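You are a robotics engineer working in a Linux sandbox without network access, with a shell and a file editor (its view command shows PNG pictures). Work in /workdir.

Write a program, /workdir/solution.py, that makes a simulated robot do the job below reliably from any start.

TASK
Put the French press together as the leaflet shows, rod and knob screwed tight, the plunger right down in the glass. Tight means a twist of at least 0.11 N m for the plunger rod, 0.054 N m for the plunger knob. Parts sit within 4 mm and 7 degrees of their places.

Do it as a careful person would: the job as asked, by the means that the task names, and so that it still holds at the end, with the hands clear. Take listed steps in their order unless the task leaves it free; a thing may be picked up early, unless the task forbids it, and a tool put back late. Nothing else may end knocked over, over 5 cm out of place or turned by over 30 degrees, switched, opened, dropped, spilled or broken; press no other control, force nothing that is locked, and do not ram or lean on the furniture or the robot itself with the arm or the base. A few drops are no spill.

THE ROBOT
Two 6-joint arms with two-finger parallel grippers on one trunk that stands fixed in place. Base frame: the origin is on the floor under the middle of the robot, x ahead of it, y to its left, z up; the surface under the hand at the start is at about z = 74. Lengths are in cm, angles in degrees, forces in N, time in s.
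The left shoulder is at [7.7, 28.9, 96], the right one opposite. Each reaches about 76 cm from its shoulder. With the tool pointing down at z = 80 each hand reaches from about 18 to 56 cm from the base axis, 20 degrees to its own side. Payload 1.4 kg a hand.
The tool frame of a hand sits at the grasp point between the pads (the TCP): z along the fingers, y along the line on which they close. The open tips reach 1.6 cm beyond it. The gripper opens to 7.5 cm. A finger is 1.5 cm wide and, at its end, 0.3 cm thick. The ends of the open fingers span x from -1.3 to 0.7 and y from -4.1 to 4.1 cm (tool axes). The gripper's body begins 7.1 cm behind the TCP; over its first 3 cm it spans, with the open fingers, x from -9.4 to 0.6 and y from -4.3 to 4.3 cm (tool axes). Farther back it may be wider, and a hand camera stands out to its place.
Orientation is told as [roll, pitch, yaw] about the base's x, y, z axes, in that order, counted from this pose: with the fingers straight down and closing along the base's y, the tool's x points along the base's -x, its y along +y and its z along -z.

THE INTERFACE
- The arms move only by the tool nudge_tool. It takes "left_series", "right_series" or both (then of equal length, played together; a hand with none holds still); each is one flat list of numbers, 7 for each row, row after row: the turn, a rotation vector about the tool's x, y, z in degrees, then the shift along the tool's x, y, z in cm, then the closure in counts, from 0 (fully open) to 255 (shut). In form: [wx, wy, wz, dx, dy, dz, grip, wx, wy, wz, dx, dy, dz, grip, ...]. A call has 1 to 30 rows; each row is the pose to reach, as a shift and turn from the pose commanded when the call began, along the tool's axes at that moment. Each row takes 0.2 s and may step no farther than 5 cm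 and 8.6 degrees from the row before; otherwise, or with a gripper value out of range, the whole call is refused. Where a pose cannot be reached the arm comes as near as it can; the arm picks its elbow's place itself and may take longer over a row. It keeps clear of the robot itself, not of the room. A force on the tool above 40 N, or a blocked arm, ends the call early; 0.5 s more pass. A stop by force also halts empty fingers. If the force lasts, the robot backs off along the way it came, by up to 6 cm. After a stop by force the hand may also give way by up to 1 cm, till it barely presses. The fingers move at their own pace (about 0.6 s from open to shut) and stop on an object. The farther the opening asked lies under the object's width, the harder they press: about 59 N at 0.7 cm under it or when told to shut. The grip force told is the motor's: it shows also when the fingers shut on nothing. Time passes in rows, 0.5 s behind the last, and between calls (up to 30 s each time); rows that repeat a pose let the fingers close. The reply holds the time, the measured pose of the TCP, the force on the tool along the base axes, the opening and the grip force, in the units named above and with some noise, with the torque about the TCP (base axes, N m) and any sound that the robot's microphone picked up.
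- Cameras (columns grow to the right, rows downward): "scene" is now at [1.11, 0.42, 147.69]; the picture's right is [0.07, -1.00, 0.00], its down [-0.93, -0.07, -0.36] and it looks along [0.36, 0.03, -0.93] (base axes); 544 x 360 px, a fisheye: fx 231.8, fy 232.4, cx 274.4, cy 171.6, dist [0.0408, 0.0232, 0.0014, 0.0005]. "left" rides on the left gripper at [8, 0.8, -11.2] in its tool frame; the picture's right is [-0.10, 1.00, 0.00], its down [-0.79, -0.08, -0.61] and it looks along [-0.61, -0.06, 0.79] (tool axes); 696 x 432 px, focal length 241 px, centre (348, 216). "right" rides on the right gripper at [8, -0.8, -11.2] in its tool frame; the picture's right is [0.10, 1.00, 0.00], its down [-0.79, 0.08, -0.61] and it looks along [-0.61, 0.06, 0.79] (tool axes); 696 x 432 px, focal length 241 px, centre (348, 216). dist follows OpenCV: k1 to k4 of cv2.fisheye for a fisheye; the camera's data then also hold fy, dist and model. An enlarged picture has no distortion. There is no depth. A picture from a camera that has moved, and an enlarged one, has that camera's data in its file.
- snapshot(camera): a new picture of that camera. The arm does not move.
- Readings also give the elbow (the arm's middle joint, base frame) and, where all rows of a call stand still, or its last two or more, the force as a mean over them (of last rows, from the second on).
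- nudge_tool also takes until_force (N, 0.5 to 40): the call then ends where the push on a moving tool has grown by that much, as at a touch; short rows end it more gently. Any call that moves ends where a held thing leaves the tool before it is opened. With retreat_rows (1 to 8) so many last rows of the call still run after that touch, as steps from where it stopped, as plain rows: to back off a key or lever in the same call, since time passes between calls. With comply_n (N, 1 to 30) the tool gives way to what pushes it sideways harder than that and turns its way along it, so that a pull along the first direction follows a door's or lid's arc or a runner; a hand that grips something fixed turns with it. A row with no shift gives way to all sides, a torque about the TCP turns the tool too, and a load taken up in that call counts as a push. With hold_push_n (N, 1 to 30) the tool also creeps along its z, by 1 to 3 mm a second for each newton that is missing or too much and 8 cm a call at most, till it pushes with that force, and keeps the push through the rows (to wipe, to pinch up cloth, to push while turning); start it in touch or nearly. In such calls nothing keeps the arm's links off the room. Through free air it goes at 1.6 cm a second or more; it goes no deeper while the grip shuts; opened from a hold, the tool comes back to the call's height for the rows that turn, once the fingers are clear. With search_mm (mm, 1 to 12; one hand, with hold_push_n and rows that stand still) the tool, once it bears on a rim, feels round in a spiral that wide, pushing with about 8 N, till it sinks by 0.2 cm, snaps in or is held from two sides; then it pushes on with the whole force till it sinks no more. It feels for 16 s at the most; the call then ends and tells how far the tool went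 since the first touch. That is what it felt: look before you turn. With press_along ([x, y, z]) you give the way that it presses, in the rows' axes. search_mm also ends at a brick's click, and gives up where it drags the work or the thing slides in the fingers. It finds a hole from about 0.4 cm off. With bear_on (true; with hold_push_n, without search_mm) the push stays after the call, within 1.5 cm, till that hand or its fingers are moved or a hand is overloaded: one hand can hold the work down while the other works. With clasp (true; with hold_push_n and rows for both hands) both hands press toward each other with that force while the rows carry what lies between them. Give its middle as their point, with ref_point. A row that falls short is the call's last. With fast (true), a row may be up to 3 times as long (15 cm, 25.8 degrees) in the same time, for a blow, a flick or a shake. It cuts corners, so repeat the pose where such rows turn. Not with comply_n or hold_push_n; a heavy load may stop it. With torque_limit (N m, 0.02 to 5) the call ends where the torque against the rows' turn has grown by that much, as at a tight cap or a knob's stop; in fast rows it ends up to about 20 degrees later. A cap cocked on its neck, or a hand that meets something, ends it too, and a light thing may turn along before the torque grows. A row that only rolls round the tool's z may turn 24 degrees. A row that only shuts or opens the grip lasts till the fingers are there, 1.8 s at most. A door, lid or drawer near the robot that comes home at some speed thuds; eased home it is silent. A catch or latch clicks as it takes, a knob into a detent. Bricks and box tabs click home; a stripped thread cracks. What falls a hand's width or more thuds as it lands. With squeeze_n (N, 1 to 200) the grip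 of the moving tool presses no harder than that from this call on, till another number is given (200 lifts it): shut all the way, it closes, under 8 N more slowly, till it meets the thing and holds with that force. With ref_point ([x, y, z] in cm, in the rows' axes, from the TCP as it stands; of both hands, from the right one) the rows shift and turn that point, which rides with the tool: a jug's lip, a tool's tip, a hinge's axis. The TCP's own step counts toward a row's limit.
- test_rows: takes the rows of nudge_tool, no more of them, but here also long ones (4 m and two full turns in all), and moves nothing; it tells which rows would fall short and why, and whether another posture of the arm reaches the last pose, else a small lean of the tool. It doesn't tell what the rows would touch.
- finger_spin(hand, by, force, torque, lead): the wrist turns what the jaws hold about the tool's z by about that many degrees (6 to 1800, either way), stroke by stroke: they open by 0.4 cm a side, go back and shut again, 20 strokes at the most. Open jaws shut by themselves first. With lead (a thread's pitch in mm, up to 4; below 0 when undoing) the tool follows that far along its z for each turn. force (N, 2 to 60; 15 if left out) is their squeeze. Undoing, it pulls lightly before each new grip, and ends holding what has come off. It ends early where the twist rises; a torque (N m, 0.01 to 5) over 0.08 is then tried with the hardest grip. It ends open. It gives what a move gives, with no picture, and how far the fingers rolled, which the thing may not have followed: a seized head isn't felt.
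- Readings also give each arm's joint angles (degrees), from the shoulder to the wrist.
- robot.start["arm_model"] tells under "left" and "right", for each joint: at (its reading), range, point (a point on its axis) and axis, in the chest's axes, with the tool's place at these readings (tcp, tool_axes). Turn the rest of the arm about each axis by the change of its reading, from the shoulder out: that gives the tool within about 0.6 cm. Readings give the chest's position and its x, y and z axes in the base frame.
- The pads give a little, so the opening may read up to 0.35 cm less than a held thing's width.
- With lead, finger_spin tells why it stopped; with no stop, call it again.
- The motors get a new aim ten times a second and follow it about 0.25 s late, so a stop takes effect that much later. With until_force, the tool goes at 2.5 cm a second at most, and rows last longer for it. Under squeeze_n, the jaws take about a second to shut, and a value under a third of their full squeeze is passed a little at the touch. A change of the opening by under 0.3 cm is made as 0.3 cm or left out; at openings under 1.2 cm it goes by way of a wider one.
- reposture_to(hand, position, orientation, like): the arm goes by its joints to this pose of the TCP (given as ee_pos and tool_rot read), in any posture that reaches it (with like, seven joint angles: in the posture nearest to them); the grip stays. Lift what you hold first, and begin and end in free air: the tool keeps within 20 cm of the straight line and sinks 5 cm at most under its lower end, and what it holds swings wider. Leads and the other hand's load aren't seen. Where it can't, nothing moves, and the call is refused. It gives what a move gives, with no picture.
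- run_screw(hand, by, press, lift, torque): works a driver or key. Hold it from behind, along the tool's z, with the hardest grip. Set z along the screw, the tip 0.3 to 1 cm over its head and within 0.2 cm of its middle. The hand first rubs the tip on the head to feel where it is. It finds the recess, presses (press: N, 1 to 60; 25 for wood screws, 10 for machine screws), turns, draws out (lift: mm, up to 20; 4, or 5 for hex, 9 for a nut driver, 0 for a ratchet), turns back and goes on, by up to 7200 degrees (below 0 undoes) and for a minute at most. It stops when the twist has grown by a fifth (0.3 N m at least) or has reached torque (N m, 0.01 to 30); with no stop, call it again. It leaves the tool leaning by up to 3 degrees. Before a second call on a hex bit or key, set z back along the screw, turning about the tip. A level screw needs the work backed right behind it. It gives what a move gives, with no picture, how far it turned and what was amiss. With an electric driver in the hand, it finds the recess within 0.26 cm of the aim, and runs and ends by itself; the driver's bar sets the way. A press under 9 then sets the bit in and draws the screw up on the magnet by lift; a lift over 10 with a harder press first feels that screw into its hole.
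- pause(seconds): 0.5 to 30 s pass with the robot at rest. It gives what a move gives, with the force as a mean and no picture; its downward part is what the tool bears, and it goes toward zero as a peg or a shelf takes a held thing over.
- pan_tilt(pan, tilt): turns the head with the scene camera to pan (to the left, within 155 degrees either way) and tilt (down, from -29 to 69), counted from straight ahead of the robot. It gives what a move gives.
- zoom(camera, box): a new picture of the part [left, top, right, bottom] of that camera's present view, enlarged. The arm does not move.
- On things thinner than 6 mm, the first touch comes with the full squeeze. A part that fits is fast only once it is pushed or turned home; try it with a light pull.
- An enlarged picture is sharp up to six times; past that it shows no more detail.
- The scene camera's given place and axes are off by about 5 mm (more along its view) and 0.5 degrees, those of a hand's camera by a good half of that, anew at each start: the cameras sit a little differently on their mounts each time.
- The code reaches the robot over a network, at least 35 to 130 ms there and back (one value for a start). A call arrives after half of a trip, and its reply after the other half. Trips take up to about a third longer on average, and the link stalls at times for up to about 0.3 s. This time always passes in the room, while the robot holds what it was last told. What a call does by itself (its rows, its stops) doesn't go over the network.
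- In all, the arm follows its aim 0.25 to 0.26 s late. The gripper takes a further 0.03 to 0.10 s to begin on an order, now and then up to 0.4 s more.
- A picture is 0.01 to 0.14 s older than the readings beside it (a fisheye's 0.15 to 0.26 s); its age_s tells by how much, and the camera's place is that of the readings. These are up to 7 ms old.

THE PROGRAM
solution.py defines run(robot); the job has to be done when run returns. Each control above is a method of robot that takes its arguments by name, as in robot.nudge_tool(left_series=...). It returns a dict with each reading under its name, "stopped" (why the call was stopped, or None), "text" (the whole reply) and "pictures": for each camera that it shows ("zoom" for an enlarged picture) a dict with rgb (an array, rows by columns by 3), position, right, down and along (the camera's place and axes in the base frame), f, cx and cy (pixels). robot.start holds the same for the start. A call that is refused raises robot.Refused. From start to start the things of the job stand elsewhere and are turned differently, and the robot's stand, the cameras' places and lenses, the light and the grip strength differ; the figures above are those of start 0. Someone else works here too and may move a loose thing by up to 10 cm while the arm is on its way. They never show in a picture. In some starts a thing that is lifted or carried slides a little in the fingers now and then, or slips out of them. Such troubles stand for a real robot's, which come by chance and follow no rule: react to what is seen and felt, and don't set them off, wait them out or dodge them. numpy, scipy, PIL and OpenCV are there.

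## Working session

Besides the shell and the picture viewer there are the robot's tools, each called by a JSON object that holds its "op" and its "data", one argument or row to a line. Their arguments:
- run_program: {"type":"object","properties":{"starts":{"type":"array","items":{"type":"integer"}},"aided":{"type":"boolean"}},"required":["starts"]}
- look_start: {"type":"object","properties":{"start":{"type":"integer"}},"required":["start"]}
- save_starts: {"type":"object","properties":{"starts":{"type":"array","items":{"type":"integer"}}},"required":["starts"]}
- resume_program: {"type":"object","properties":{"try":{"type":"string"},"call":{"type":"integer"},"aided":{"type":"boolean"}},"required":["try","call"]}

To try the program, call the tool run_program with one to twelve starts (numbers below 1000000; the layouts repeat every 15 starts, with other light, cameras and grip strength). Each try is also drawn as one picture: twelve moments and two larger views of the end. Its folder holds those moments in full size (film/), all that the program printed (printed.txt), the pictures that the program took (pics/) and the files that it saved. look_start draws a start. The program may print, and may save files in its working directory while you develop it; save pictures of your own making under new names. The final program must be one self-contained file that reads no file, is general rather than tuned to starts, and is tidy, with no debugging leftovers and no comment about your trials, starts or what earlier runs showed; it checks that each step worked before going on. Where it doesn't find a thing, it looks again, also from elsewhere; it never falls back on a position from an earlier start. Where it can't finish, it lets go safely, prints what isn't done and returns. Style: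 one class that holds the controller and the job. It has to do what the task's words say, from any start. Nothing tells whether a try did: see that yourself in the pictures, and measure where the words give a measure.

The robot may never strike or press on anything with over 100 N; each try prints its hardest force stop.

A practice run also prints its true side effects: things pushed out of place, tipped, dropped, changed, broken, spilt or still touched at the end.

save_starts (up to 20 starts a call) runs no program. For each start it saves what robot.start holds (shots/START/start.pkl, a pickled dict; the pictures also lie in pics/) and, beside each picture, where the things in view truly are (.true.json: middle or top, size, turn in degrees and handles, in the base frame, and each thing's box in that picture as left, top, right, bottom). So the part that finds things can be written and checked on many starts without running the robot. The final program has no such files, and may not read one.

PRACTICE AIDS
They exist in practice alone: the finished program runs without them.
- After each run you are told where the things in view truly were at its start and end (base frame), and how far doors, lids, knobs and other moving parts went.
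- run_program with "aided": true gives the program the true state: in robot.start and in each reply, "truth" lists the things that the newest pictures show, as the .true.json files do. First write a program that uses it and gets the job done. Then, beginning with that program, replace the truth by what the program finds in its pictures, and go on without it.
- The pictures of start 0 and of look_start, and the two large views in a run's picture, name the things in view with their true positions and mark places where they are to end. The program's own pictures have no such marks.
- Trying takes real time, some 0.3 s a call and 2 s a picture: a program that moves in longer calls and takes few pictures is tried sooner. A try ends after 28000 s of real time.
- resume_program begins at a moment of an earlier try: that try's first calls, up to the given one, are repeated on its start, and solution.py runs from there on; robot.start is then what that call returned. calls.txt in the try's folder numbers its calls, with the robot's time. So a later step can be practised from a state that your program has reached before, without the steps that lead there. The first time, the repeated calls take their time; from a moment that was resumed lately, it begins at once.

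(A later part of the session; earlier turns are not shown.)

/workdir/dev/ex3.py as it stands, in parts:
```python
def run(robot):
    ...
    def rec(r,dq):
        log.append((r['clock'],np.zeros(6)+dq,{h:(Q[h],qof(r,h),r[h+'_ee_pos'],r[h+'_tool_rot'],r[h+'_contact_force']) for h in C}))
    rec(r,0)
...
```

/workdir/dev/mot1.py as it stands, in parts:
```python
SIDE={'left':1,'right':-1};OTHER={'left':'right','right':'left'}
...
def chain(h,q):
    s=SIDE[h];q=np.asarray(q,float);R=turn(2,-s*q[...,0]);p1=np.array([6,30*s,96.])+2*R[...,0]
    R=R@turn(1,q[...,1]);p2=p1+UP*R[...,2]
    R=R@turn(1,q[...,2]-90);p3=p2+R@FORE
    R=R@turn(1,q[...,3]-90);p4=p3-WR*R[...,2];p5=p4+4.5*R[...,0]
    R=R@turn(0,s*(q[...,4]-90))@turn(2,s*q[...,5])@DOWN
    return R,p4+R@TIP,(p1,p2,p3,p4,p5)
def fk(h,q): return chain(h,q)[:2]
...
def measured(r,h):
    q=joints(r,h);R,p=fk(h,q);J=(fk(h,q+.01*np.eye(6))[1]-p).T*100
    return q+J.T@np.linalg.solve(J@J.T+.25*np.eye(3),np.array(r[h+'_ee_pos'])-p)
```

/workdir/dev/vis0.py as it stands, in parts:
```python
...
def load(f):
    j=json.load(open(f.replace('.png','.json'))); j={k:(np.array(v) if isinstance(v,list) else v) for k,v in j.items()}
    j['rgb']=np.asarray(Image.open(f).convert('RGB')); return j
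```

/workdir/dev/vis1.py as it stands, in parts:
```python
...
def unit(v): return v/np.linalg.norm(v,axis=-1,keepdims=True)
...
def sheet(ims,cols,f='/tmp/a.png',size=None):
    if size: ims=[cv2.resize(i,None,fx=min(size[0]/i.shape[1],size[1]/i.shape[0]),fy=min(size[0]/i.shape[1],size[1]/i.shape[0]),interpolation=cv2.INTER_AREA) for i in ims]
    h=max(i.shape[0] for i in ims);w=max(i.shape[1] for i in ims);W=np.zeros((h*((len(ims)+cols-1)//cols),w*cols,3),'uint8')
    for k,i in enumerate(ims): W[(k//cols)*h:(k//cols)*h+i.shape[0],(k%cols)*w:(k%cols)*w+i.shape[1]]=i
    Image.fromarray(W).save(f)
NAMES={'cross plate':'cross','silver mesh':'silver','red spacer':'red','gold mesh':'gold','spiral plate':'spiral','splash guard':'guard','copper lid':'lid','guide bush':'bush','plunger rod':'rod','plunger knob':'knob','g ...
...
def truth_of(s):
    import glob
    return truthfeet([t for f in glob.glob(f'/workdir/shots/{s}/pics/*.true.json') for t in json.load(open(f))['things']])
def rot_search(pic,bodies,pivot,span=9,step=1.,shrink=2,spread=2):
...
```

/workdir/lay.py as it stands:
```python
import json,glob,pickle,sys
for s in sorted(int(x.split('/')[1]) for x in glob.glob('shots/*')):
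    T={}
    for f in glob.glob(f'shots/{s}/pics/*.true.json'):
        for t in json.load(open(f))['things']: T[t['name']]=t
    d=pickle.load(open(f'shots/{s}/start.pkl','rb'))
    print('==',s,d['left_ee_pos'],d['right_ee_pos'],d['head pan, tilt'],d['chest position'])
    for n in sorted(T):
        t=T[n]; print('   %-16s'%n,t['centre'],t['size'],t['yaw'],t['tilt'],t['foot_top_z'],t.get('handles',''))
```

```bash
cd /workdir; cat dev/mot1.py; cat dev/ex5.py; cat dev/t2.py
```

```text
SIDE={'left':1,'right':-1};OTHER={'left':'right','right':'left'}
DOWN=np.diag([-1.,1,-1]);TABLE=74.
UP=26.4; FORE=np.array([24.5,0,6.0]); WR=7.4; TIP=np.array([4.4,0,16.63])
LO=np.array([-148,-88,2,-88,2,-118.]);HI=np.array([173,118,175,88,178,118.])
STICK=np.array([.23,.7,.4,.22,.33,.28])
def turn(axis,deg):
    a=np.radians(deg);c,s=np.cos(a),np.sin(a);R=np.zeros(np.shape(a)+(3,3));i,j=(axis+1)%3,(axis+2)%3
    R[...,axis,axis]=1;R[...,i,i]=c;R[...,j,j]=c;R[...,i,j]=-s;R[...,j,i]=s
    return R
def attitude(heading,lean=0,roll=0): return turn(2,heading)@turn(1,-lean)@turn(0,roll)@DOWN
def chain(h,q):
    s=SIDE[h];q=np.asarray(q,float);R=turn(2,-s*q[...,0]);p1=np.array([6,30*s,96.])+2*R[...,0]
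    R=R@turn(1,q[...,1]);p2=p1+UP*R[...,2]
    R=R@turn(1,q[...,2]-90);p3=p2+R@FORE
    R=R@turn(1,q[...,3]-90);p4=p3-WR*R[...,2];p5=p4+4.5*R[...,0]
    R=R@turn(0,s*(q[...,4]-90))@turn(2,s*q[...,5])@DOWN
    return R,p4+R@TIP,(p1,p2,p3,p4,p5)
def fk(h,q): return chain(h,q)[:2]
def ik(h,R,p,margin=2.):
    s=SIDE[h];w=p-R@TIP-[6,30*s,96.]
    az=np.degrees(np.arctan2(w[1],w[0]));Rl=turn(2,-az)@R@DOWN;w=turn(2,-az)@w
    phi=np.degrees(np.arctan2(Rl[0,2],Rl[2,2]));M=turn(1,-phi)@Rl
    b=np.degrees(np.arctan2(-M[1,2],M[2,2]));c=np.degrees(np.arctan2(-M[0,1],M[0,0]))
    j=w+WR*turn(1,phi)[:,2]-[2,0,0];L=np.hypot(FORE[0],FORE[2])
    k=(j[0]**2+j[2]**2-UP*UP-L*L)/(2*UP*L)
    if abs(k)>=1: return None
    e=np.arccos(k);a1=np.degrees(np.arctan2(j[0],j[2])-np.arctan2(L*np.sin(e),UP+L*np.cos(e)))
    a2=np.degrees(e-np.arctan2(FORE[0],FORE[2]))
    q=np.array([-s*az,a1,a2+90,phi-a1-a2+90,s*b+90,s*c])
    return q if (q>LO+margin).all() and (q<HI-margin).all() else None
def hand_balls(h,opening):
    B=[]
    for z,x0,x1,t in ((1.3,-.15,.15,.3),(.6,-.5,.15,.35),(-.3,-1.1,.1,.45),(-1.5,-2,0,.6),(-2.8,-3,-.1,.75),(-4.3,-4.3,-.3,1.),(-6.1,-8.2,-.6,1.3)):
        for x in np.linspace(x0,x1,int((x1-x0)/(1.6*t))+2): B+=[(x,s*(opening/2+t-.1),z,t) for s in (-1,1)]
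    B+=[(x,y,-8.6,1.8) for x in np.linspace(-7.9,-.9,4) for y in np.linspace(-3.4,3.4,4)]
    B+=[(-4.4,0,-12,3.3),(-4.4,0,-16,3.5),(8.6,.85*SIDE[h],-12.1,2.1)]+[(x,.6*SIDE[h],-12.2,1.) for x in (0,1.5,3,4.5,6)]
    return np.array(B)
def arm_balls(h,q,tool):
    R,p,(p1,p2,p3,p4,p5)=chain(h,np.atleast_2d(q))
    A=[p1+(p2-p1)*k for k in (.3,.55,.8,1)]+[p2+(p3-p2)*k for k in (.2,.4,.6,.8,1)]+[(p3+p5)/2,p5]
    return np.concatenate([p[:,None]+tool[:,:3]@R.transpose(0,2,1),np.stack(A,1)],1),np.r_[tool[:,3],[5]*4,5.5,5,4.5,4.5,4.5,4,4]
def joints(r,h): return np.array(r[h+'_joint angles'])[[0,1,3,4,5,6]]
def Rof(rpy): return Rot.from_euler('xyz',rpy,degrees=True).as_matrix()@DOWN
def rpy(R): return Rot.from_matrix(R@DOWN).as_euler('xyz',degrees=True)
def measured(r,h):
    q=joints(r,h);R,p=fk(h,q);J=(fk(h,q+.01*np.eye(6))[1]-p).T*100
    return q+J.T@np.linalg.solve(J@J.T+.25*np.eye(3),np.array(r[h+'_ee_pos'])-p)
def run(robot):
    rng=np.random.default_rng(1)
    T={t['name']:t for t in robot.start['truth']};F=truthfeet(robot.start['truth'])
    log=[];cmd={}
    park={'left':[22,29,98],'right':[18,-49,98]}
    def repos(h,R,p):
        r=robot.reposture_to(hand=h,position=[float(x) for x in p],orientation=[float(x) for x in rpy(R)]);cmd[h]=(R,np.array(p,float));return r
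    r=repos('left',attitude(0),park['left']);r=repos('right',attitude(-60),park['right'])
    def clear(h,Q):
        C,rad=arm_balls(h,Q,hand_balls(h,7.5));d=[(C[...,2]-TABLE-rad).min()-2,(41-C[...,1]-rad).min(),(62-C[...,0]-rad).min(),(C[...,1]+C[...,2]*0+200).min()]
        for n,p in F.items():
            s=SHAPES[n].solid;R=s[:,0].max()+(5 if n=='frame' else 0)
            d.append((np.hypot(np.maximum(np.linalg.norm(C[...,:2]-p[:2],axis=-1)-R,0),np.maximum(C[...,2]-p[2]-s[-1,1],0))-rad).min()-1)
        d.append((np.hypot(np.maximum(C[...,1]+42,0),np.maximum(C[...,2]-82,0))-rad).min())
        o=OTHER[h];D,rd=arm_balls(o,ik(o,*cmd[o]),hand_balls(o,7.5))
        d.append((np.linalg.norm(C[:,:,None]-D[0],axis=-1)-rad[:,None]-rd).min()-1)
        return min(d)
    def path(h,q0,q1):
        R,p=fk(h,np.linspace(q0,q1,21));n=int(max(20*np.degrees(Rot.from_matrix(R[1:]@R[:-1].transpose(0,2,1)).magnitude().max())/5,20*np.linalg.norm(np.diff(p,axis=0),axis=1).max()/2.5,3))+1;return q0+(q1-q0)*(.5-.5*np.cos(np.pi*np.arange(1,n+1)/n))[:,None]
    def send(h,Q):
        for i in range(0,len(Q),30):
            R0,p0=cmd[h];rows=[]
            for q in Q[i:i+30]:
                R,p=fk(h,q);rows+=[*Rot.from_matrix(R0.T@R).as_rotvec(degrees=True),*(R0.T@(p-p0)),0]
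            r=robot.nudge_tool(**{h+'_series':[float(x) for x in rows]});cmd[h]=(R,p)
            if r['stopped']: print(r['stopped']);raise SystemExit
        return r
    P=np.array(list(F.values()))
    for h in SIDE:
        q0=qp=ik(h,*cmd[h]);seq=[]
        while len(seq)<26:
            p=np.array([rng.uniform(22,50),SIDE[h]*rng.uniform(-12,30),rng.uniform(80,102)]);R=attitude(rng.uniform(-100,100),rng.uniform(-15,45),rng.uniform(-10,10));q=ik(h,R,p,6)
            if q is None: continue
            c=p+R@[8,0,-11.2];d=unit(P-c);a=R@[-.61,0,.79];dn=R@[-.79,0,-.61]
            if ((d@a>.65)&(abs(d@dn)<.55)&(d@dn<.05)).sum()<5: continue
            Q=path(h,q0,q)
            if clear(h,Q)<1.5: continue
            if len(seq)==25 and clear(h,path(h,q,qp))<.3: continue
            seq.append(Q);q0=q
        for Q in seq:
            r=send(h,np.vstack([Q,Q[-1:]]));s=robot.snapshot(camera=h);log.append((h,Q[-1],Q[-1]-Q[0],{k:v for k,v in r.items() if k.startswith(h)},s['pictures'][h],s['truth']))
        send(h,path(h,q0,qp))
    pickle.dump(log,open('log.pkl','wb'))
import time
for f in ('vis0','vis1','mot1'): exec(open(f+'.py').read())
SHAPES['frame']=shape([(3.55,0),(3.55,1.9),(0,1.9),(0,7.4),(3.55,7.4),(3.55,8.8)],[(3.55,0),(3.55,1.9),(3.55,7.4),(3.55,8.8),(3.35,8.8)])
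SHAPES['glass']=shape([(3.25,0),(3.25,12.2)],[(3.25,12.2),(3.05,12.2),(3.2,.2)],True)
out=[];ims=[]
for run in ('011_start0','011_start4'):
  for i,(h,qc,dq,r,d,T) in enumerate(pickle.load(open(f'../runs/{run}/log.pkl','rb'))):
    q=measured(r,h);R,p=fk(h,q);F=truthfeet(T)
    pic=picture(d);c0=camera(d)
    if i%26==0: print(h,R.T@(c0.t-p),(R.T@c0.R).T.ravel())
    B=hand_balls(h,7.5)[:-8];uv,z=project(pic,p+B[:,:3]@R.T);m=np.zeros(pic.img.shape[:2],'uint8')
    for (u,v),zz,rr in zip(uv,z,B[:,3]):
        if zz>2: cv2.circle(m,(int(u),int(v)),int(pic.f*(rr+.2)/zz),1,-1)
    pic.mask=m
    Bs=[body(n,F[n]) for n in F];t=time.time()
    s,w=rot_search(pic,Bs,p,9,1.5,2,3);s2,w2=rot_search(pic,Bs,p,3,.5,2,1)
    pic.cam.sig=(3,1);pic.cam.pivot=p
    fit([pic],Bs,(12,8,6,4,3,2))
    sc=np.average([b.score for b in Bs],weights=[b.count for b in Bs])
    dR=pic.cam.R@c0.R.T;Rt=dR@R;pt=pic.cam.t+dR@(p-c0.t)
    print(h,i,'%.2f %.2f %.2f'%(s,s2,sc),q.round(0),'rot(tool)',Rot.from_matrix(R.T@Rt).as_rotvec(degrees=True).round(1),'dp',(pt-p).round(2))
    out.append((run,h,q,qc,dq,R,p,Rt,pt,sc,pic.cam.cov))
    if i%26==3: im=draw(pic,Bs,1);im[m>0,0]+=30;ims.append(im)
pickle.dump(out,open('cal.pkl','wb'));sheet(ims,2)
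```

```bash
cd /workdir/dev; cat > t3.py <<'EOF'
for f in ('vis0','vis1','mot1'): exec(open(f+'.py').read())
from scipy.optimize import least_squares
D=pickle.load(open('cal.pkl','rb'))
def jac(h,q):
    R,p=fk(h,q);R2,p2=fk(h,q+.01*np.eye(6))
    return np.vstack([Rot.from_matrix(R2@R.T).as_rotvec().T,(p2-p).T])*100
def grav(h,q):
    def U(q):
        R,p,(p1,p2,p3,p4,p5)=chain(h,q)
        return (1.2*(p1+p2)/2+1.0*(p2+p3)/2+.4*p3+.4*p5+.9*(p+R@np.array([-4,0,-9.])))[...,2]*9.81/100
    return -(U(q+.01*np.eye(6))-U(q))/np.radians(.01)
def model(h,q,dq,x,terms):
    k=0;e=np.zeros(6);g=grav(h,q);o={}
    for t,n in terms: o[t]=x[k:k+n];k+=n
    if 'off' in o: e+=o['off']
    if 'flex' in o: e[1:5]+=o['flex']*g[1:5]
    if 'back' in o: e+=o['back']*np.sign(dq)
    if 'backg' in o: e+=o['backg']*np.tanh(g/.1)
    if 'scale' in o: e+=o['scale']*(q-[20,20,90,50,90,0])/60
    if 'sin' in o: e+=o['sin'][:6]*np.sin(np.radians(q))+o['sin'][6:]*np.cos(np.radians(q))
    R,p=fk(h,q+e)
    if 'mount' in o: p=p+R@o['mount'][3:];R=R@Rot.from_rotvec(o['mount'][:3],degrees=True).as_matrix()
    if 'base' in o:
        B=Rot.from_rotvec(o['base'][:3],degrees=True).as_matrix();c=np.array([6,30*SIDE[h],96.]);p=c+B@(p-c)+o['base'][3:];R=B@R
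    return R,p
def run(terms,verbose=False):
  for run in ('011_start0','011_start4'):
    for h in SIDE:
        d=[x for x in D if x[0]==run and x[1]==h and x[9]>.6]
        n=sum(t[1] for t in terms)
        def res(x,raw=False):
            r=[]
            for _,_,q,qc,dq,R,p,Rt,pt,sc,cov in d:
                Rm,pm=model(h,q,dq,x,terms);e=np.r_[Rot.from_matrix(Rt@Rm.T).as_rotvec(),pt-pm]
                if raw: r.append(np.r_[np.degrees(e[:3]),e[3:]])
                else: r.append(np.linalg.solve(np.linalg.cholesky(cov+np.diag([.002]*3+[.05]*3)**2),e))
            return np.array(r) if raw else np.r_[np.concatenate(r),x/5]
        s=least_squares(res,np.zeros(n),loss='soft_l1');r=res(s.x,True)
        print(run,h,len(d),'chi %.2f'%np.sqrt(np.mean(s.fun**2)),'med',np.median(abs(r),0).round(2),'\n    ',s.x.round(2))
        if verbose: print(r.round(2))
if __name__=='__main__':
  for terms in ([('off',6)],[('off',6),('mount',6)],[('off',6),('mount',6),('flex',4)],[('off',6),('mount',6),('flex',4),('back',6)]):
    print(terms);run(terms)
EOF
time python3 t3.py
```

```text
[('off', 6)]
011_start0 left 24 chi 5.01 med [0.27 0.22 0.16 0.13 0.25 0.27] 
     [-1.72  2.62 -3.81  5.45 -1.38 -9.57]
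011_start0 right 25 chi 4.46 med [0.22 0.28 0.21 0.24 0.51 0.12] 
     [-0.89  1.76 -1.31  1.49  1.08  5.57]
011_start4 left 25 chi 3.71 med [0.46 0.31 0.28 0.14 0.29 0.18] 
     [-1.39  2.01 -2.45  4.11  0.03  1.04]
011_start4 right 21 chi 8.14 med [0.26 0.31 0.38 0.84 0.59 0.63] 
     [ 2.4  -5.34  5.72 -7.03  2.59 -1.25]
[('off', 6), ('mount', 6)]
011_start0 left 24 chi 4.33 med [0.29 0.21 0.15 0.15 0.41 0.19] 
     [-1.81  2.31 -3.19  5.23 -1.55 -4.85 -0.12 -0.21  4.81 -0.39  0.2  -0.01]
011_start0 right 25 chi 2.61 med [0.19 0.1  0.15 0.09 0.13 0.1 ] 
     [-0.59  0.9  -0.74  1.94  1.25  2.92 -0.36 -0.13  2.92 -0.52  0.03  0.45]
011_start4 left 25 chi 3.62 med [0.44 0.21 0.27 0.1  0.27 0.16] 
     [-1.23  2.01 -2.47  4.32  0.13  0.59  0.27 -0.31 -0.6  -0.1   0.15  0.1 ]
011_start4 right 21 chi 5.70 med [0.28 0.42 0.28 0.17 0.43 0.49] 
     [ 2.21 -4.21  4.09 -6.49  1.94 -0.73  0.8  -0.31 -0.75  1.05  0.23 -0.51]
[('off', 6), ('mount', 6), ('flex', 4)]
011_start0 left 24 chi 3.92 med [0.32 0.21 0.13 0.11 0.38 0.14] 
     [-1.91  3.01 -3.13  4.74 -1.76 -4.93 -0.35 -0.19  4.87 -0.18  0.3   0.19 -0.07 -0.1   1.72 -1.41]
011_start0 right 25 chi 2.43 med [0.26 0.12 0.16 0.06 0.13 0.07] 
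     [-0.58  1.04 -1.32  1.74  1.2   2.92 -0.26 -0.18  2.92 -0.51 -0.01  0.5  -0.02  0.07  0.59 -0.13]
011_start4 left 25 chi 3.35 med [0.36 0.29 0.23 0.08 0.26 0.18] 
     [-1.2   2.29 -4.9   4.16 -0.09  0.57  0.02 -0.3  -0.59 -0.07  0.27  0.23 -0.03  0.36  0.73 -1.03]
011_start4 right 21 chi 4.10 med [0.35 0.45 0.28 0.25 0.47 0.33] 
     [ 1.88 -6.07  5.91 -6.9   1.66 -0.9   0.82 -0.07 -0.92  1.08  0.25 -0.6   0.26 -0.29  0.15 -1.23]
[('off', 6), ('mount', 6), ('flex', 4), ('back', 6)]
011_start0 left 24 chi 3.17 med [0.37 0.18 0.11 0.09 0.34 0.13] 
     [-1.68  3.04 -4.34  4.9  -1.79 -4.82 -0.37 -0.22  4.76 -0.27  0.3   0.21 -0.07  0.11  1.33 -1.59 -0.28 -0.12 -0.07 -0.04 -0.18 -0.14]
011_start0 right 25 chi 2.08 med [0.18 0.12 0.05 0.1  0.16 0.07] 
     [-0.53  1.08 -1.54  1.69  1.21  2.94 -0.28 -0.25  2.95 -0.49 -0.05  0.42 -0.01  0.11  0.59  0.31 -0.19 -0.02  0.09  0.09  0.01 -0.05]
011_start4 left 25 chi 2.71 med [0.32 0.26 0.13 0.08 0.18 0.19] 
     [-1.15  2.26 -5.66  4.15 -0.12  0.6   0.02 -0.31 -0.62  0.03  0.27  0.12 -0.    0.5   0.28 -1.15 -0.27 -0.23 -0.17 -0.1  -0.1  -0.14]
011_start4 right 21 chi 3.97 med [0.28 0.53 0.34 0.31 0.42 0.29] 
     [ 1.94 -5.72  6.03 -7.19  1.67 -0.83  0.86  0.08 -0.85  0.99  0.25 -0.73  0.21 -0.25 -0.11 -1.47  0.13  0.07 -0.06  0.03  0.12  0.23]
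real	0m20.613s
user	0m20.726s
sys	0m0.056s
```

```bash
cd /workdir/dev; cat > t4.py <<'EOF'
exec(open('t3.py').read().split("if __name__")[0])
for terms in ([('off',6),('mount',6),('scale',6)],[('off',6),('mount',6),('base',6)],[('off',6),('mount',6),('sin',12)],[('off',6),('mount',6),('sin',12),('back',6)],[('off',6),('mount',6),('sin',12),('back',6),('flex',4)]):
    print(terms);run(terms)
EOF
time python3 t4.py
```

```text
[('off', 6), ('mount', 6), ('scale', 6)]
011_start0 left 24 chi 3.30 med [0.31 0.27 0.17 0.11 0.29 0.16] 
     [-1.52  2.5  -3.49  5.28 -1.67 -4.8  -0.25 -0.01  4.74 -0.1   0.31  0.03 -0.96 -1.16 -0.53 -1.25  0.96 -0.33]
011_start0 right 25 chi 2.08 med [0.27 0.16 0.13 0.1  0.13 0.08] 
     [-0.42  1.01 -0.8   1.78  1.22  2.95 -0.24 -0.12  2.95 -0.39 -0.    0.36 -0.72 -0.48 -0.24 -0.33  0.1  -0.14]
011_start4 left 25 chi 2.76 med [0.36 0.26 0.26 0.12 0.15 0.17] 
     [-0.82  2.38 -2.54  3.88  0.    0.71  0.1  -0.18 -0.73  0.11  0.26 -0.1  -1.25 -1.27 -0.78 -0.73  0.55 -0.37]
011_start4 right 21 chi 3.80 med [0.33 0.44 0.26 0.26 0.28 0.31] 
     [ 1.68 -4.05  4.32 -6.24  1.67 -0.97  0.76 -0.5  -0.99  0.86  0.24 -0.45  1.13  2.15 -0.17 -0.43 -0.    0.63]
[('off', 6), ('mount', 6), ('base', 6)]
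011_start0 left 24 chi 1.24 med [0.12 0.22 0.12 0.04 0.05 0.06] 
     [-0.34  0.5   0.63  4.1  -2.17 -4.24 -0.26 -0.1   4.22 -0.04  0.12 -0.65  0.06 -1.2   0.34  1.86 -0.22 -0.57]
011_start0 right 25 chi 1.17 med [0.08 0.1  0.15 0.06 0.05 0.04] 
     [ 0.05  0.57  0.59  1.53  0.93  3.29 -0.09  0.1   3.28 -0.44  0.07  0.1   0.06 -0.87  0.05  0.82 -0.2  -0.29]
011_start4 left 25 chi 1.60 med [0.14 0.3  0.15 0.08 0.05 0.08] 
     [-0.14  1.07 -0.2   4.04 -0.44  1.1   0.23 -0.21 -1.12  0.24  0.16 -0.44  0.16 -1.39  0.14  1.5   0.01 -0.65]
011_start4 right 21 chi 1.72 med [0.2  0.2  0.17 0.07 0.1  0.12] 
     [ 0.26  0.6   0.65 -6.93  1.44 -1.32 -0.04  0.16 -1.3   0.15 -0.28 -0.8   0.02 -1.61  0.26 -2.62  0.26 -0.65]
[('off', 6), ('mount', 6), ('sin', 12)]
011_start0 left 24 chi 3.10 med [0.28 0.27 0.19 0.13 0.21 0.16] 
     [ 0.73  2.06 -2.17  4.39 -4.46 -4.61 -0.15  0.06  4.56 -0.1   0.26  0.02 -2.42 -0.81 -1.33  0.02  2.97 -0.64 -1.44  0.75  0.5   1.15 -0.84 -0.47]
011_start0 right 25 chi 2.03 med [0.22 0.13 0.11 0.11 0.12 0.08] 
     [-1.49  1.5  -1.32  2.08  0.34  2.92 -0.29 -0.1   2.92 -0.37 -0.02  0.38 -0.2  -0.38  0.42 -0.28  0.94 -0.17  1.27 -0.34 -0.01 -0.02 -0.08  0.07]
011_start4 left 25 chi 2.64 med [0.44 0.27 0.21 0.1  0.14 0.16] 
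     [ 0.31  2.36 -1.75  5.13  3.33  0.76  0.02 -0.07 -0.78  0.13  0.23 -0.03 -1.78 -1.12 -0.97 -1.33 -3.51 -0.59 -0.66  0.36  0.93 -0.19 -0.64 -0.27]
011_start4 right 21 chi 3.77 med [0.3  0.49 0.2  0.22 0.32 0.27] 
     [ 1.33 -2.42  3.79 -5.84 -3.52 -0.81  0.74 -0.52 -0.83  0.95  0.27 -0.43  1.17  1.89  0.34 -0.34  5.36  0.65 -0.15 -2.42 -0.07  0.09  0.25 -0.57]
[('off', 6), ('mount', 6), ('sin', 12), ('back', 6)]
011_start0 left 24 chi 2.92 med [0.36 0.18 0.2  0.14 0.23 0.14] 
     [-0.21  2.79 -2.19  4.47 -5.4  -4.66 -0.09 -0.02  4.61 -0.22  0.25  0.04 -1.28 -0.69 -1.2   0.    3.93 -0.23 -0.87 -0.14  0.3   0.99 -1.04 -0.26 -0.21 -0.13 -0.11  0.01
 -0.18 -0.16]
011_start0 right 25 chi 1.95 med [0.2  0.16 0.08 0.11 0.08 0.06] 
     [-1.17  1.61 -1.48  2.49  0.3   2.95 -0.31 -0.12  2.95 -0.38 -0.01  0.37 -0.23 -0.33  0.64 -0.6   1.01 -0.16  0.92 -0.47  0.06 -0.28  0.09  0.03 -0.05 -0.03  0.09  0.05
  0.06 -0.02]
011_start4 left 25 chi 2.37 med [0.42 0.32 0.21 0.12 0.1  0.17] 
     [-0.06  2.98 -1.69  4.98  3.16  0.77  0.08 -0.11 -0.79  0.21  0.24 -0.03 -1.44 -0.93 -1.14 -1.04 -3.29 -0.54 -0.37 -0.28  0.84 -0.31 -0.71 -0.22 -0.15 -0.24 -0.18 -0.03
 -0.1  -0.04]
011_start4 right 21 chi 3.64 med [0.26 0.56 0.26 0.23 0.27 0.27] 
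     [ 2.04 -2.46  4.16 -6.23 -3.3  -0.82  0.79 -0.55 -0.84  0.88  0.26 -0.49  1.13  1.55  0.16 -0.28  5.08  0.71 -1.01 -2.26  0.11  0.37  0.47 -0.59 -0.09  0.04 -0.06  0.02
  0.04 -0.01]
[('off', 6), ('mount', 6), ('sin', 12), ('back', 6), ('flex', 4)]
011_start0 left 24 chi 2.93 med [0.35 0.2  0.26 0.11 0.17 0.17] 
     [ 0.28 -0.72 -0.94  3.24 -4.41 -4.83 -0.43 -0.19  4.78 -0.27  0.26 -0.   -1.59 -6.21  1.06  1.61  2.67 -0.08 -1.35 -0.57 -0.91 -0.91 -0.94  0.03 -0.26 -0.12 -0.12 -0.11
 -0.19 -0.18  0.69 -0.64  2.48  0.15]
011_start0 right 25 chi 1.77 med [0.13 0.12 0.08 0.09 0.14 0.05] 
     [-0.69  2.02 -1.97  1.75  0.61  3.01 -0.31 -0.29  3.01 -0.5  -0.03  0.28 -0.37  1.77  0.28  0.05  0.68 -0.16  0.49  0.23 -0.31 -1.3   2.45 -0.05 -0.09 -0.05  0.05  0.01
  0.04 -0.03 -0.18  0.15  1.34 -3.51]
011_start4 left 25 chi 2.30 med [0.29 0.29 0.21 0.13 0.12 0.19] 
     [-0.19  2.18 -4.22  4.73  2.29  0.64 -0.09 -0.28 -0.66  0.15  0.26 -0.1  -1.4  -1.38 -0.31 -0.42 -2.53 -0.45 -0.28 -0.3   0.11 -1.45  1.4   0.   -0.15 -0.28 -0.19 -0.11
 -0.08 -0.04  0.13  0.3   0.71 -3.25]
011_start4 right 21 chi 3.43 med [0.3  0.56 0.3  0.28 0.31 0.21] 
     [ 2.35  5.68  2.83 -8.99 -2.07 -0.76  0.79 -0.39 -0.78  0.69  0.19 -0.91  1.24  9.72  1.01  0.73  4.    0.76 -1.22 -3.51  0.9   2.    5.   -0.59 -0.13  0.12  0.07  0.09
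  0.07  0.   -1.12  0.28 -0.22 -8.64]
real	0m46.086s
user	0m46.204s
sys	0m0.044s
```

```bash
cd /workdir/dev; cat > t4.py <<'EOF'
exec(open('t3.py').read().split("if __name__")[0])
b=[('off',6),('mount',6),('base',6)]
for terms in (b+[('flex',4)],b+[('back',6)],b+[('backg',6)],b+[('scale',6)],b+[('flex',4),('back',6)],b+[('flex',4),('back',6),('sin',12)]):
    print(terms);run(terms)
EOF
time python3 t4.py
```

```text
[('off', 6), ('mount', 6), ('base', 6), ('flex', 4)]
011_start0 left 24 chi 0.98 med [0.08 0.19 0.1  0.06 0.05 0.06] 
     [-0.34 -0.28  1.02  4.1  -2.19 -4.25 -0.39 -0.2   4.23 -0.02  0.14 -0.37 -0.09 -1.25  0.34  1.92 -0.27 -0.45  0.07 -0.06  0.63  0.96]
011_start0 right 25 chi 0.97 med [0.05 0.12 0.15 0.03 0.06 0.04] 
     [ 0.07 -0.29  0.87  1.54  1.    3.3  -0.09  0.06  3.29 -0.43  0.07  0.14  0.12 -0.8   0.07  0.93 -0.15 -0.36  0.06 -0.02  0.35  0.17]
011_start4 left 25 chi 1.48 med [0.13 0.26 0.18 0.07 0.03 0.05] 
     [-0.13  0.43 -0.72  4.07 -0.46  1.08  0.09 -0.35 -1.09  0.21  0.15 -0.23 -0.   -1.4   0.13  1.56 -0.   -0.54  0.05  0.12  0.26  1.17]
011_start4 right 21 chi 1.52 med [0.07 0.2  0.18 0.07 0.07 0.07] 
     [ 0.26 -1.09  1.79 -6.8   1.48 -1.33 -0.06  0.18 -1.31  0.28 -0.28 -0.77 -0.   -1.49  0.26 -2.26  0.44 -0.66  0.1  -0.09  0.05 -0.05]
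[('off', 6), ('mount', 6), ('base', 6), ('back', 6)]
011_start0 left 24 chi 0.94 med [0.12 0.18 0.06 0.04 0.04 0.05] 
     [-0.28  0.84 -0.09  4.53 -2.15 -4.21 -0.27 -0.1   4.18 -0.11  0.16 -0.67 -0.01 -1.25  0.28  1.7  -0.1  -0.77 -0.17 -0.01  0.01 -0.02 -0.08 -0.08]
011_start0 right 25 chi 0.83 med [0.07 0.1  0.04 0.06 0.04 0.05] 
     [ 0.06  0.78  0.13  1.76  0.92  3.29 -0.11  0.09  3.28 -0.47  0.08 -0.03  0.04 -0.85  0.06  0.72 -0.27 -0.5  -0.18  0.01 -0.   -0.01 -0.02 -0.04]
011_start4 left 25 chi 1.37 med [0.14 0.28 0.07 0.07 0.05 0.07] 
     [-0.14  1.31 -0.82  4.41 -0.41  1.08  0.22 -0.19 -1.09  0.22  0.15 -0.46  0.09 -1.4   0.14  1.36  0.09 -0.83 -0.15 -0.03 -0.03 -0.04 -0.05 -0.1 ]
011_start4 right 21 chi 1.45 med [0.15 0.21 0.07 0.07 0.04 0.08] 
     [ 0.28  0.67  0.6  -6.93  1.48 -1.32  0.02  0.2  -1.3   0.21 -0.25 -0.76  0.14 -1.63  0.28 -2.61  0.19 -0.6  -0.16  0.09 -0.    0.04 -0.04 -0.02]
[('off', 6), ('mount', 6), ('base', 6), ('backg', 6)]
011_start0 left 24 chi 1.18 med [0.12 0.2  0.12 0.04 0.05 0.06] 
     [-0.35  0.28  0.28  3.92 -2.15 -4.26 -0.29 -0.13  4.23 -0.04  0.14 -0.55 -0.   -1.21  0.35  1.82 -0.25 -0.5  -0.    0.28  0.28  0.28  0.06  0.03]
011_start0 right 25 chi 1.11 med [0.08 0.1  0.15 0.06 0.04 0.04] 
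     [ 0.06  0.29  0.26  0.55  0.95  3.3  -0.08  0.08  3.29 -0.42  0.07  0.19  0.06 -0.86  0.06  0.79 -0.22 -0.23 -0.    0.29  0.26  1.06  0.01  0.1 ]
011_start4 left 25 chi 1.54 med [0.11 0.32 0.15 0.07 0.04 0.08] 
     [-0.14  0.58 -0.06  3.88 -0.42  1.1   0.24 -0.29 -1.11  0.22  0.16 -0.38  0.1  -1.44  0.14  1.5  -0.   -0.55  0.    0.58 -0.06  0.12  0.11  2.11]
011_start4 right 21 chi 1.67 med [0.18 0.14 0.14 0.07 0.11 0.12] 
     [ 0.26  0.31  0.36 -6.26  1.42 -1.32 -0.02  0.17 -1.29  0.15 -0.28 -0.8   0.03 -1.67  0.26 -2.59  0.26 -0.64  0.    0.31  0.36 -0.73  0.03 -1.28]
[('off', 6), ('mount', 6), ('base', 6), ('scale', 6)]
011_start0 left 24 chi 0.96 med [0.07 0.18 0.06 0.06 0.05 0.06] 
     [-0.29  0.51  0.05  4.84 -2.16 -4.23 -0.33 -0.14  4.2  -0.06  0.15 -0.53 -0.09 -1.28  0.29  1.81 -0.19 -0.79 -0.28  0.28 -0.19 -0.58 -0.52 -0.13]
011_start0 right 25 chi 0.93 med [0.08 0.12 0.1  0.04 0.04 0.04] 
     [ 0.1   0.46  0.39  1.76  0.97  3.31 -0.07  0.1   3.3  -0.44  0.07 -0.    0.07 -0.77  0.1   0.81 -0.22 -0.51 -0.38  0.18 -0.13 -0.23  0.   -0.07]
011_start4 left 25 chi 1.44 med [0.13 0.18 0.16 0.07 0.04 0.08] 
     [-0.11  1.18 -0.7   4.63 -0.41  1.09  0.17 -0.27 -1.1   0.19  0.17 -0.27 -0.02 -1.52  0.11  1.38  0.06 -0.78 -0.33 -0.13 -0.35 -0.61 -0.73 -0.12]
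011_start4 right 21 chi 1.49 med [0.08 0.16 0.12 0.06 0.08 0.07] 
     [ 0.3   0.12  1.01 -6.81  1.51 -1.33 -0.04  0.18 -1.31  0.31 -0.25 -0.73  0.05 -1.51  0.3  -2.37  0.33 -0.59 -0.26  0.68  0.02  0.02 -0.04  0.02]
[('off', 6), ('mount', 6), ('base', 6), ('flex', 4), ('back', 6)]
011_start0 left 24 chi 0.71 med [0.1  0.17 0.05 0.04 0.03 0.05] 
     [-0.29  0.2  -0.06  4.43 -2.19 -4.22 -0.4  -0.2   4.19 -0.08  0.16 -0.42 -0.14 -1.26  0.29  1.77 -0.13 -0.6   0.06  0.02  0.49  0.89 -0.15 -0.06  0.01 -0.02 -0.06 -0.05]
011_start0 right 25 chi 0.67 med [0.07 0.1  0.03 0.03 0.04 0.04] 
     [ 0.07  0.23  0.29  1.64  0.96  3.31 -0.1   0.    3.3  -0.45  0.07  0.1   0.1  -0.86  0.07  0.78 -0.24 -0.41  0.05 -0.01  0.39  0.41 -0.16 -0.05  0.   -0.01 -0.03 -0.03]
011_start4 left 25 chi 1.27 med [0.12 0.21 0.08 0.07 0.04 0.07] 
     [-0.16  0.87 -1.73  4.19 -0.44  1.05  0.1  -0.32 -1.06  0.21  0.16 -0.25 -0.04 -1.41  0.16  1.37  0.07 -0.57  0.05  0.21  0.18  1.05 -0.15 -0.09 -0.03 -0.03 -0.03 -0.09]
011_start4 right 21 chi 1.39 med [0.09 0.18 0.08 0.06 0.07 0.06] 
     [ 0.28 -0.38  1.23 -6.75  1.47 -1.32 -0.03  0.19 -1.3   0.26 -0.25 -0.79  0.05 -1.56  0.28 -2.42  0.29 -0.7   0.07 -0.07  0.07 -0.11 -0.14  0.01 -0.02  0.01 -0.04 -0.01]
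[('off', 6), ('mount', 6), ('base', 6), ('flex', 4), ('back', 6), ('sin', 12)]
011_start0 left 24 chi 0.65 med [0.1  0.17 0.02 0.04 0.02 0.05] 
     [-0.22 -0.54  0.84  3.81 -2.49 -4.28 -0.43 -0.22  4.26 -0.1   0.16 -0.45 -0.08 -1.23  0.23  1.82 -0.16 -0.57  0.23 -0.18  0.89 -0.05 -0.17 -0.05  0.01 -0.03 -0.06 -0.02
  0.05 -1.53  0.56  0.42  0.27  0.01 -0.21 -0.39 -0.08 -0.1   0.5   0.17]
011_start0 right 25 chi 0.60 med [0.08 0.08 0.05 0.04 0.04 0.03] 
     [ 0.1  -0.28  1.09  0.95  0.61  3.32 -0.09  0.01  3.31 -0.45  0.07  0.13  0.09 -0.87  0.1   0.74 -0.27 -0.39  0.13 -0.19  0.86  0.04 -0.17 -0.05 -0.01 -0.04 -0.03 -0.02
 -0.07 -0.57  0.12  0.67  0.34 -0.08 -0.03  0.13 -0.17 -0.    0.29  0.01]
011_start4 left 25 chi 1.20 med [0.12 0.2  0.08 0.06 0.04 0.07] 
     [-0.07  0.67 -1.24  4.2  -0.15  1.03  0.09 -0.32 -1.05  0.2   0.16 -0.24 -0.05 -1.42  0.07  1.34  0.07 -0.58  0.09  0.12  0.22 -0.55 -0.15 -0.08 -0.01 -0.02 -0.02 -0.06
 -0.11 -0.49 -0.01 -0.1  -0.3  -0.06 -0.16  0.05  0.16  0.07  0.95  0.02]
011_start4 right 21 chi 1.32 med [0.08 0.18 0.06 0.07 0.06 0.05] 
     [ 0.07 -1.57  1.69 -7.1   1.77 -1.34 -0.06  0.15 -1.32  0.23 -0.26 -0.77 -0.01 -1.52  0.08 -2.39  0.33 -0.71  0.15 -0.03 -0.09 -0.54 -0.13  0.03 -0.03  0.03 -0.04 -0.02
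  0.3  -0.48 -0.73  0.39 -0.32  0.08  0.3   0.59  0.05  0.46  0.33  0.04]
real	1m6.377s
user	1m14.283s
sys	0m0.032s
```

```bash
cd /workdir; python3 lay.py | head -40; ls runs/010_start0 runs/010_start0/pics; cat dev/ex4.py | head -40
```

```text
== 0 [31.81, 10.62, 98.55] [28.93, -16.76, 98.42] [4.2, 68.8] [0.0, 0.02, 96.0]
   copper lid       [25.8, -19.7, 75.3] [6.5, 6.5, 2.7] -129.0 0 [74.0, 76.7] 
   cross plate      [56.6, -0.8, 75.8] [5.8, 5.8, 3.6] 88.0 0 [74.0, 77.6] 
   drying board     [48.6, 15.1, 75.3] [17.0, 22.0, 2.6] -79.0 0 [74.0, 76.6] 
   glass beaker     [62.4, -31.6, 80.1] [6.6, 6.6, 12.2] 131.0 0 [74.0, 86.2] 
   gold mesh        [40.9, 18.1, 76.2] [5.8, 5.8, 0.4] -79.0 0 [76.0, 76.4] 
   guide bush       [54.9, -9.7, 74.4] [1.6, 1.5, 0.9] -10.0 0 [74.0, 74.9] 
   plunger knob     [33.6, -7.2, 75.5] [2.7, 2.7, 3.0] 25.0 0 [74.0, 77.0] 
   plunger rod      [57.0, 16.7, 83.1] [1.6, 1.6, 16.7] -169.0 0 [74.8, 91.5] 
   press frame      [45.4, -16.9, 78.4] [12.2, 7.3, 8.8] -138.0 0 [74.0, 82.8] [[41.6, -20.3, 78.8]]
   press leaflet    [73.5, 6.4, 87.3] [42.0, 19.3, 26.5] -87.0 0 [74.0, 100.5] 
   red spacer       [51.4, 11.0, 76.2] [5.8, 5.8, 0.4] -79.0 0 [76.0, 76.4] 
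   silver mesh      [49.7, 19.9, 76.2] [5.8, 5.8, 0.4] -79.0 0 [76.0, 76.4] 
   spiral plate     [42.6, 9.3, 76.3] [5.8, 5.8, 0.6] -79.0 0 [76.0, 76.6] 
   splash guard     [27.0, 4.1, 75.2] [6.6, 6.6, 2.4] 120.0 0 [74.0, 76.4] 
== 1 [28.08, 18.22, 101.27] [29.72, -40.89, 98.1] [20.7, 48.3] [0.01, 0.01, 96.0]
   copper lid       [40.7, -9.9, 75.3] [6.5, 6.5, 2.7] 9.0 0 [74.0, 76.7] 
   cross plate      [59.3, -10.8, 75.8] [5.8, 5.8, 3.6] -100.0 0 [74.0, 77.6] 
   drying board     [41.7, 26.2, 75.3] [17.0, 22.0, 2.6] -91.0 0 [74.0, 76.6] 
   glass beaker     [48.9, 2.6, 80.1] [6.6, 6.6, 12.2] 124.0 0 [74.0, 86.2] 
   gold mesh        [34.8, 30.8, 76.2] [5.8, 5.8, 0.4] -91.0 0 [76.0, 76.4] 
   guide bush       [52.2, -22.3, 74.4] [1.6, 1.5, 0.9] 160.0 0 [74.0, 74.9] 
   plunger knob     [42.9, -20.2, 75.5] [2.7, 2.7, 3.0] 80.0 0 [74.0, 77.0] 
   plunger rod      [50.2, 26.0, 83.1] [1.6, 1.6, 16.7] 179.0 0 [74.8, 91.5] 
   press frame      [62.6, 16.8, 78.4] [12.2, 7.3, 8.8] 28.0 0 [74.0, 82.8] [[67.1, 19.2, 78.8]]
   price sign       [38.0, -47.0, 77.0] [8.0, 3.0, 6.0] -86.0 0 [74.0, 80.0] 
   red spacer       [43.6, 21.6, 76.2] [5.8, 5.8, 0.4] -91.0 0 [76.0, 76.4] 
   silver mesh      [43.8, 30.6, 76.2] [5.8, 5.8, 0.4] -91.0 0 [76.0, 76.4] 
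   slate            [54.0, -46.0, 74.7] [11.0, 18.0, 1.4] -90.0 0 [74.0, 75.4] 
   spiral plate     [34.6, 21.8, 76.3] [5.8, 5.8, 0.6] -91.0 0 [76.0, 76.6] 
   splash guard     [37.9, -29.3, 75.2] [6.6, 6.6, 2.4] -130.0 0 [74.0, 76.4] 
== 2 [26.09, 8.13, 98.48] [28.87, -16.6, 101.63] [-10.3, 37.0] [-0.02, 0.01, 96.0]
   copper lid       [69.6, -23.2, 75.3] [6.5, 6.5, 2.7] -42.0 0 [74.0, 76.7] 
   cross plate      [39.5, 16.4, 75.8] [5.8, 5.8, 3.6] 128.0 0 [74.0, 77.6] 
   drying board     [59.0, 20.8, 75.3] [17.0, 22.0, 2.6] -103.0 0 [74.0, 76.6] 
   glass beaker     [58.0, -33.9, 80.1] [6.6, 6.6, 12.2] -109.0 0 [74.0, 86.2] 
   gold mesh        [53.3, 26.8, 76.2] [5.8, 5.8, 0.4] -103.0 0 [76.0, 76.4] 
   guide bush       [34.2, -19.6, 74.4] [1.6, 1.5, 0.9] -99.0 0 [74.0, 74.9] 
   plunger knob     [38.1, -11.1, 75.5] [2.7, 2.7, 3.0] 24.0 0 [74.0, 77.0] 
   plunger rod      [67.3, 18.8, 83.1] [1.6, 1.6, 16.7] 167.0 0 [74.8, 91.5] 
runs/010_start0:
calls.txt
film
film.png
pics
printed.txt
solution.py

runs/010_start0/pics:
000_left.json
000_left.png
000_right.json
000_right.png
000_scene.json
000_scene.png
def run(robot):
    d=D(robot)
    T={t['name']:t for t in robot.start['truth']}
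    def look(h,n,az,dist,z,lean=50,w=58,dz=0):
        c=np.array(T[n]['centre'])+[0,0,dz]; a=np.radians(az)
        R=rz(a)@ry(-np.radians(lean))@DOWN
        pos=np.r_[c[:2]-dist*np.array([np.cos(a),np.sin(a)]),z]
        print(n,ik(h,R,pos))
        d.go(h,[*d.pose(h)[1][:2],95],d.pose(h)[0])
        d.go(h,[*pos[:2],95],R); d.go(h,pos,R); d.go(h,pos,R)
        p=robot.snapshot(camera=h)['pictures'][h]
        u,v=proj(p,c)[0]
        q=d.zoom(h,u,v,w,w*0.62); print(n,u,v,q['f'],q['cx'],q['cy'],q['position'],q['along'],q['right'])
    look('right','splash guard',0,2,77,w=80)
    look('right','plunger knob',15,0,77)
    look('right','copper lid',30,2,77,w=80)
    look('right','guide bush',-25,0,77)
    look('right','cross plate',20,3,77.5,w=80)
    look('right','glass beaker',15,6,80,w=150)
    d.go('right',[35,-20,98],Rof([0,0,0]))
    look('left','gold mesh',0,2,79,w=80,lean=50)
    look('left','spiral plate',-15,2,79,w=80,lean=50)
    look('left','plunger rod',-5,2,80,lean=50,dz=-6)
    look('left','plunger rod',-5,2,91,lean=50,dz=8)
    look('left','press frame',-30,7,80,lean=50,w=130)Traceback (most recent call last):
  File "/workdir/lay.py", line 9, in <module>
    t=T[n]; print('   %-16s'%n,t['centre'],t['size'],t['yaw'],t['tilt'],t['foot_top_z'],t.get('handles',''))
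            ~~~~~^^^^^^^^^^^^^^^^^^^^^^^^^^^^^^^^^^^^^^^^^^^^^^^^^^^^^^^^^^^^^^^^^^^^^^^^^^^^^^^^^^^^^^^^^^^
BrokenPipeError: [Errno 32] Broken pipe
```

View /workdir/start0/pics/000_scene.png

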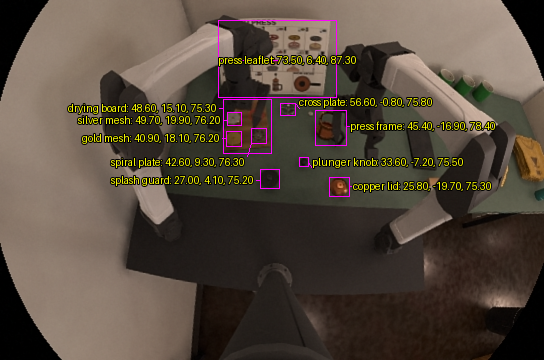

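```bash
cd /workdir/dev; cat > t5.py <<'EOF'
for f in ('vis0','vis1','mot1'): exec(open(f+'.py').read())
import glob
ims=[]
for s in range(15):
    T={t['name']:t for f in glob.glob(f'/workdir/shots/{s}/pics/*.true.json') for t in json.load(open(f))['things']}
    im=np.full((330,400,3),255,'uint8');k=3.8
    px=lambda p:(int((48-p[1])*k),int((88-p[0])*k))
    for y in (30,-30):
        for r in (45,60): cv2.circle(im,px((6,y)),int(r*k),(220,220,220),1)
        cv2.circle(im,px((6,y)),4,(0,0,0),-1)
    for n,t in T.items():
        if n in NAMES and n!='press frame':
            cv2.circle(im,px(t['centre']),int(t['size'][0]/2*k),(200,0,0) if n in('glass beaker','plunger rod') else (0,0,200),1,cv2.LINE_AA);cv2.putText(im,NAMES[n][:3],px(t['centre']),0,.38,(0,0,0),1,cv2.LINE_AA)
        else:
            a=np.radians(t['yaw']);u=np.array([np.cos(a),np.sin(a)])*t['size'][0]/2;v=np.array([-np.sin(a),np.cos(a)])*t['size'][1]/2;c=np.array(t['centre'][:2])
            cv2.polylines(im,[np.array([px(c+u+v),px(c+u-v),px(c-u-v),px(c-u+v)])],True,(0,140,0),1,cv2.LINE_AA)
            if n=='press frame': cv2.circle(im,px(c-2.45*unit(u)),int(3.6*k),(200,0,0),1,cv2.LINE_AA)
    cv2.putText(im,str(s),(5,20),0,.7,(0,0,0),1);im[-1]=0;im[:,-1]=0;ims.append(im)
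sheet(ims,4)
def jac(h,q):
    R,p=fk(h,q);R2,p2=fk(h,q+.01*np.eye(6))
    return np.vstack([Rot.from_matrix(R2@R.T).as_rotvec().T,(p2-p).T/100])/np.radians(.01)
X,Y=[],[]
for run in ('011_start0','011_start4'):
  for i,(h,qc,dq,r,d,T) in enumerate(pickle.load(open(f'../runs/{run}/log.pkl','rb'))):
    q=measured(r,h);X.append(np.radians(qc-q));Y.append(jac(h,q).T@np.r_[r[h+'_wrist_torque'],r[h+'_contact_force']])
X,Y=np.array(X),np.array(Y)
for j in range(6):
    A=np.c_[X[:,j],np.ones(len(X))];c=np.linalg.lstsq(A,Y[:,j],rcond=None)[0];print(j,c,np.std(Y[:,j]-A@c),np.std(Y[:,j]))
EOF
python3 t5.py
```

```text
0 [-20.365  -0.011] 0.19724429095413334 0.21685729128947187
1 [7.654 0.049] 0.2333066664372294 0.24655692031480958
2 [-29.879   0.048] 0.384507935415687 0.47641749146498236
3 [10.915  0.057] 0.329665735845002 0.33870135831269277
4 [1.31  0.018] 0.09915886724112866 0.09951961912060364
5 [-4.284 -0.004] 0.05186613337853787 0.05834571377519786
```

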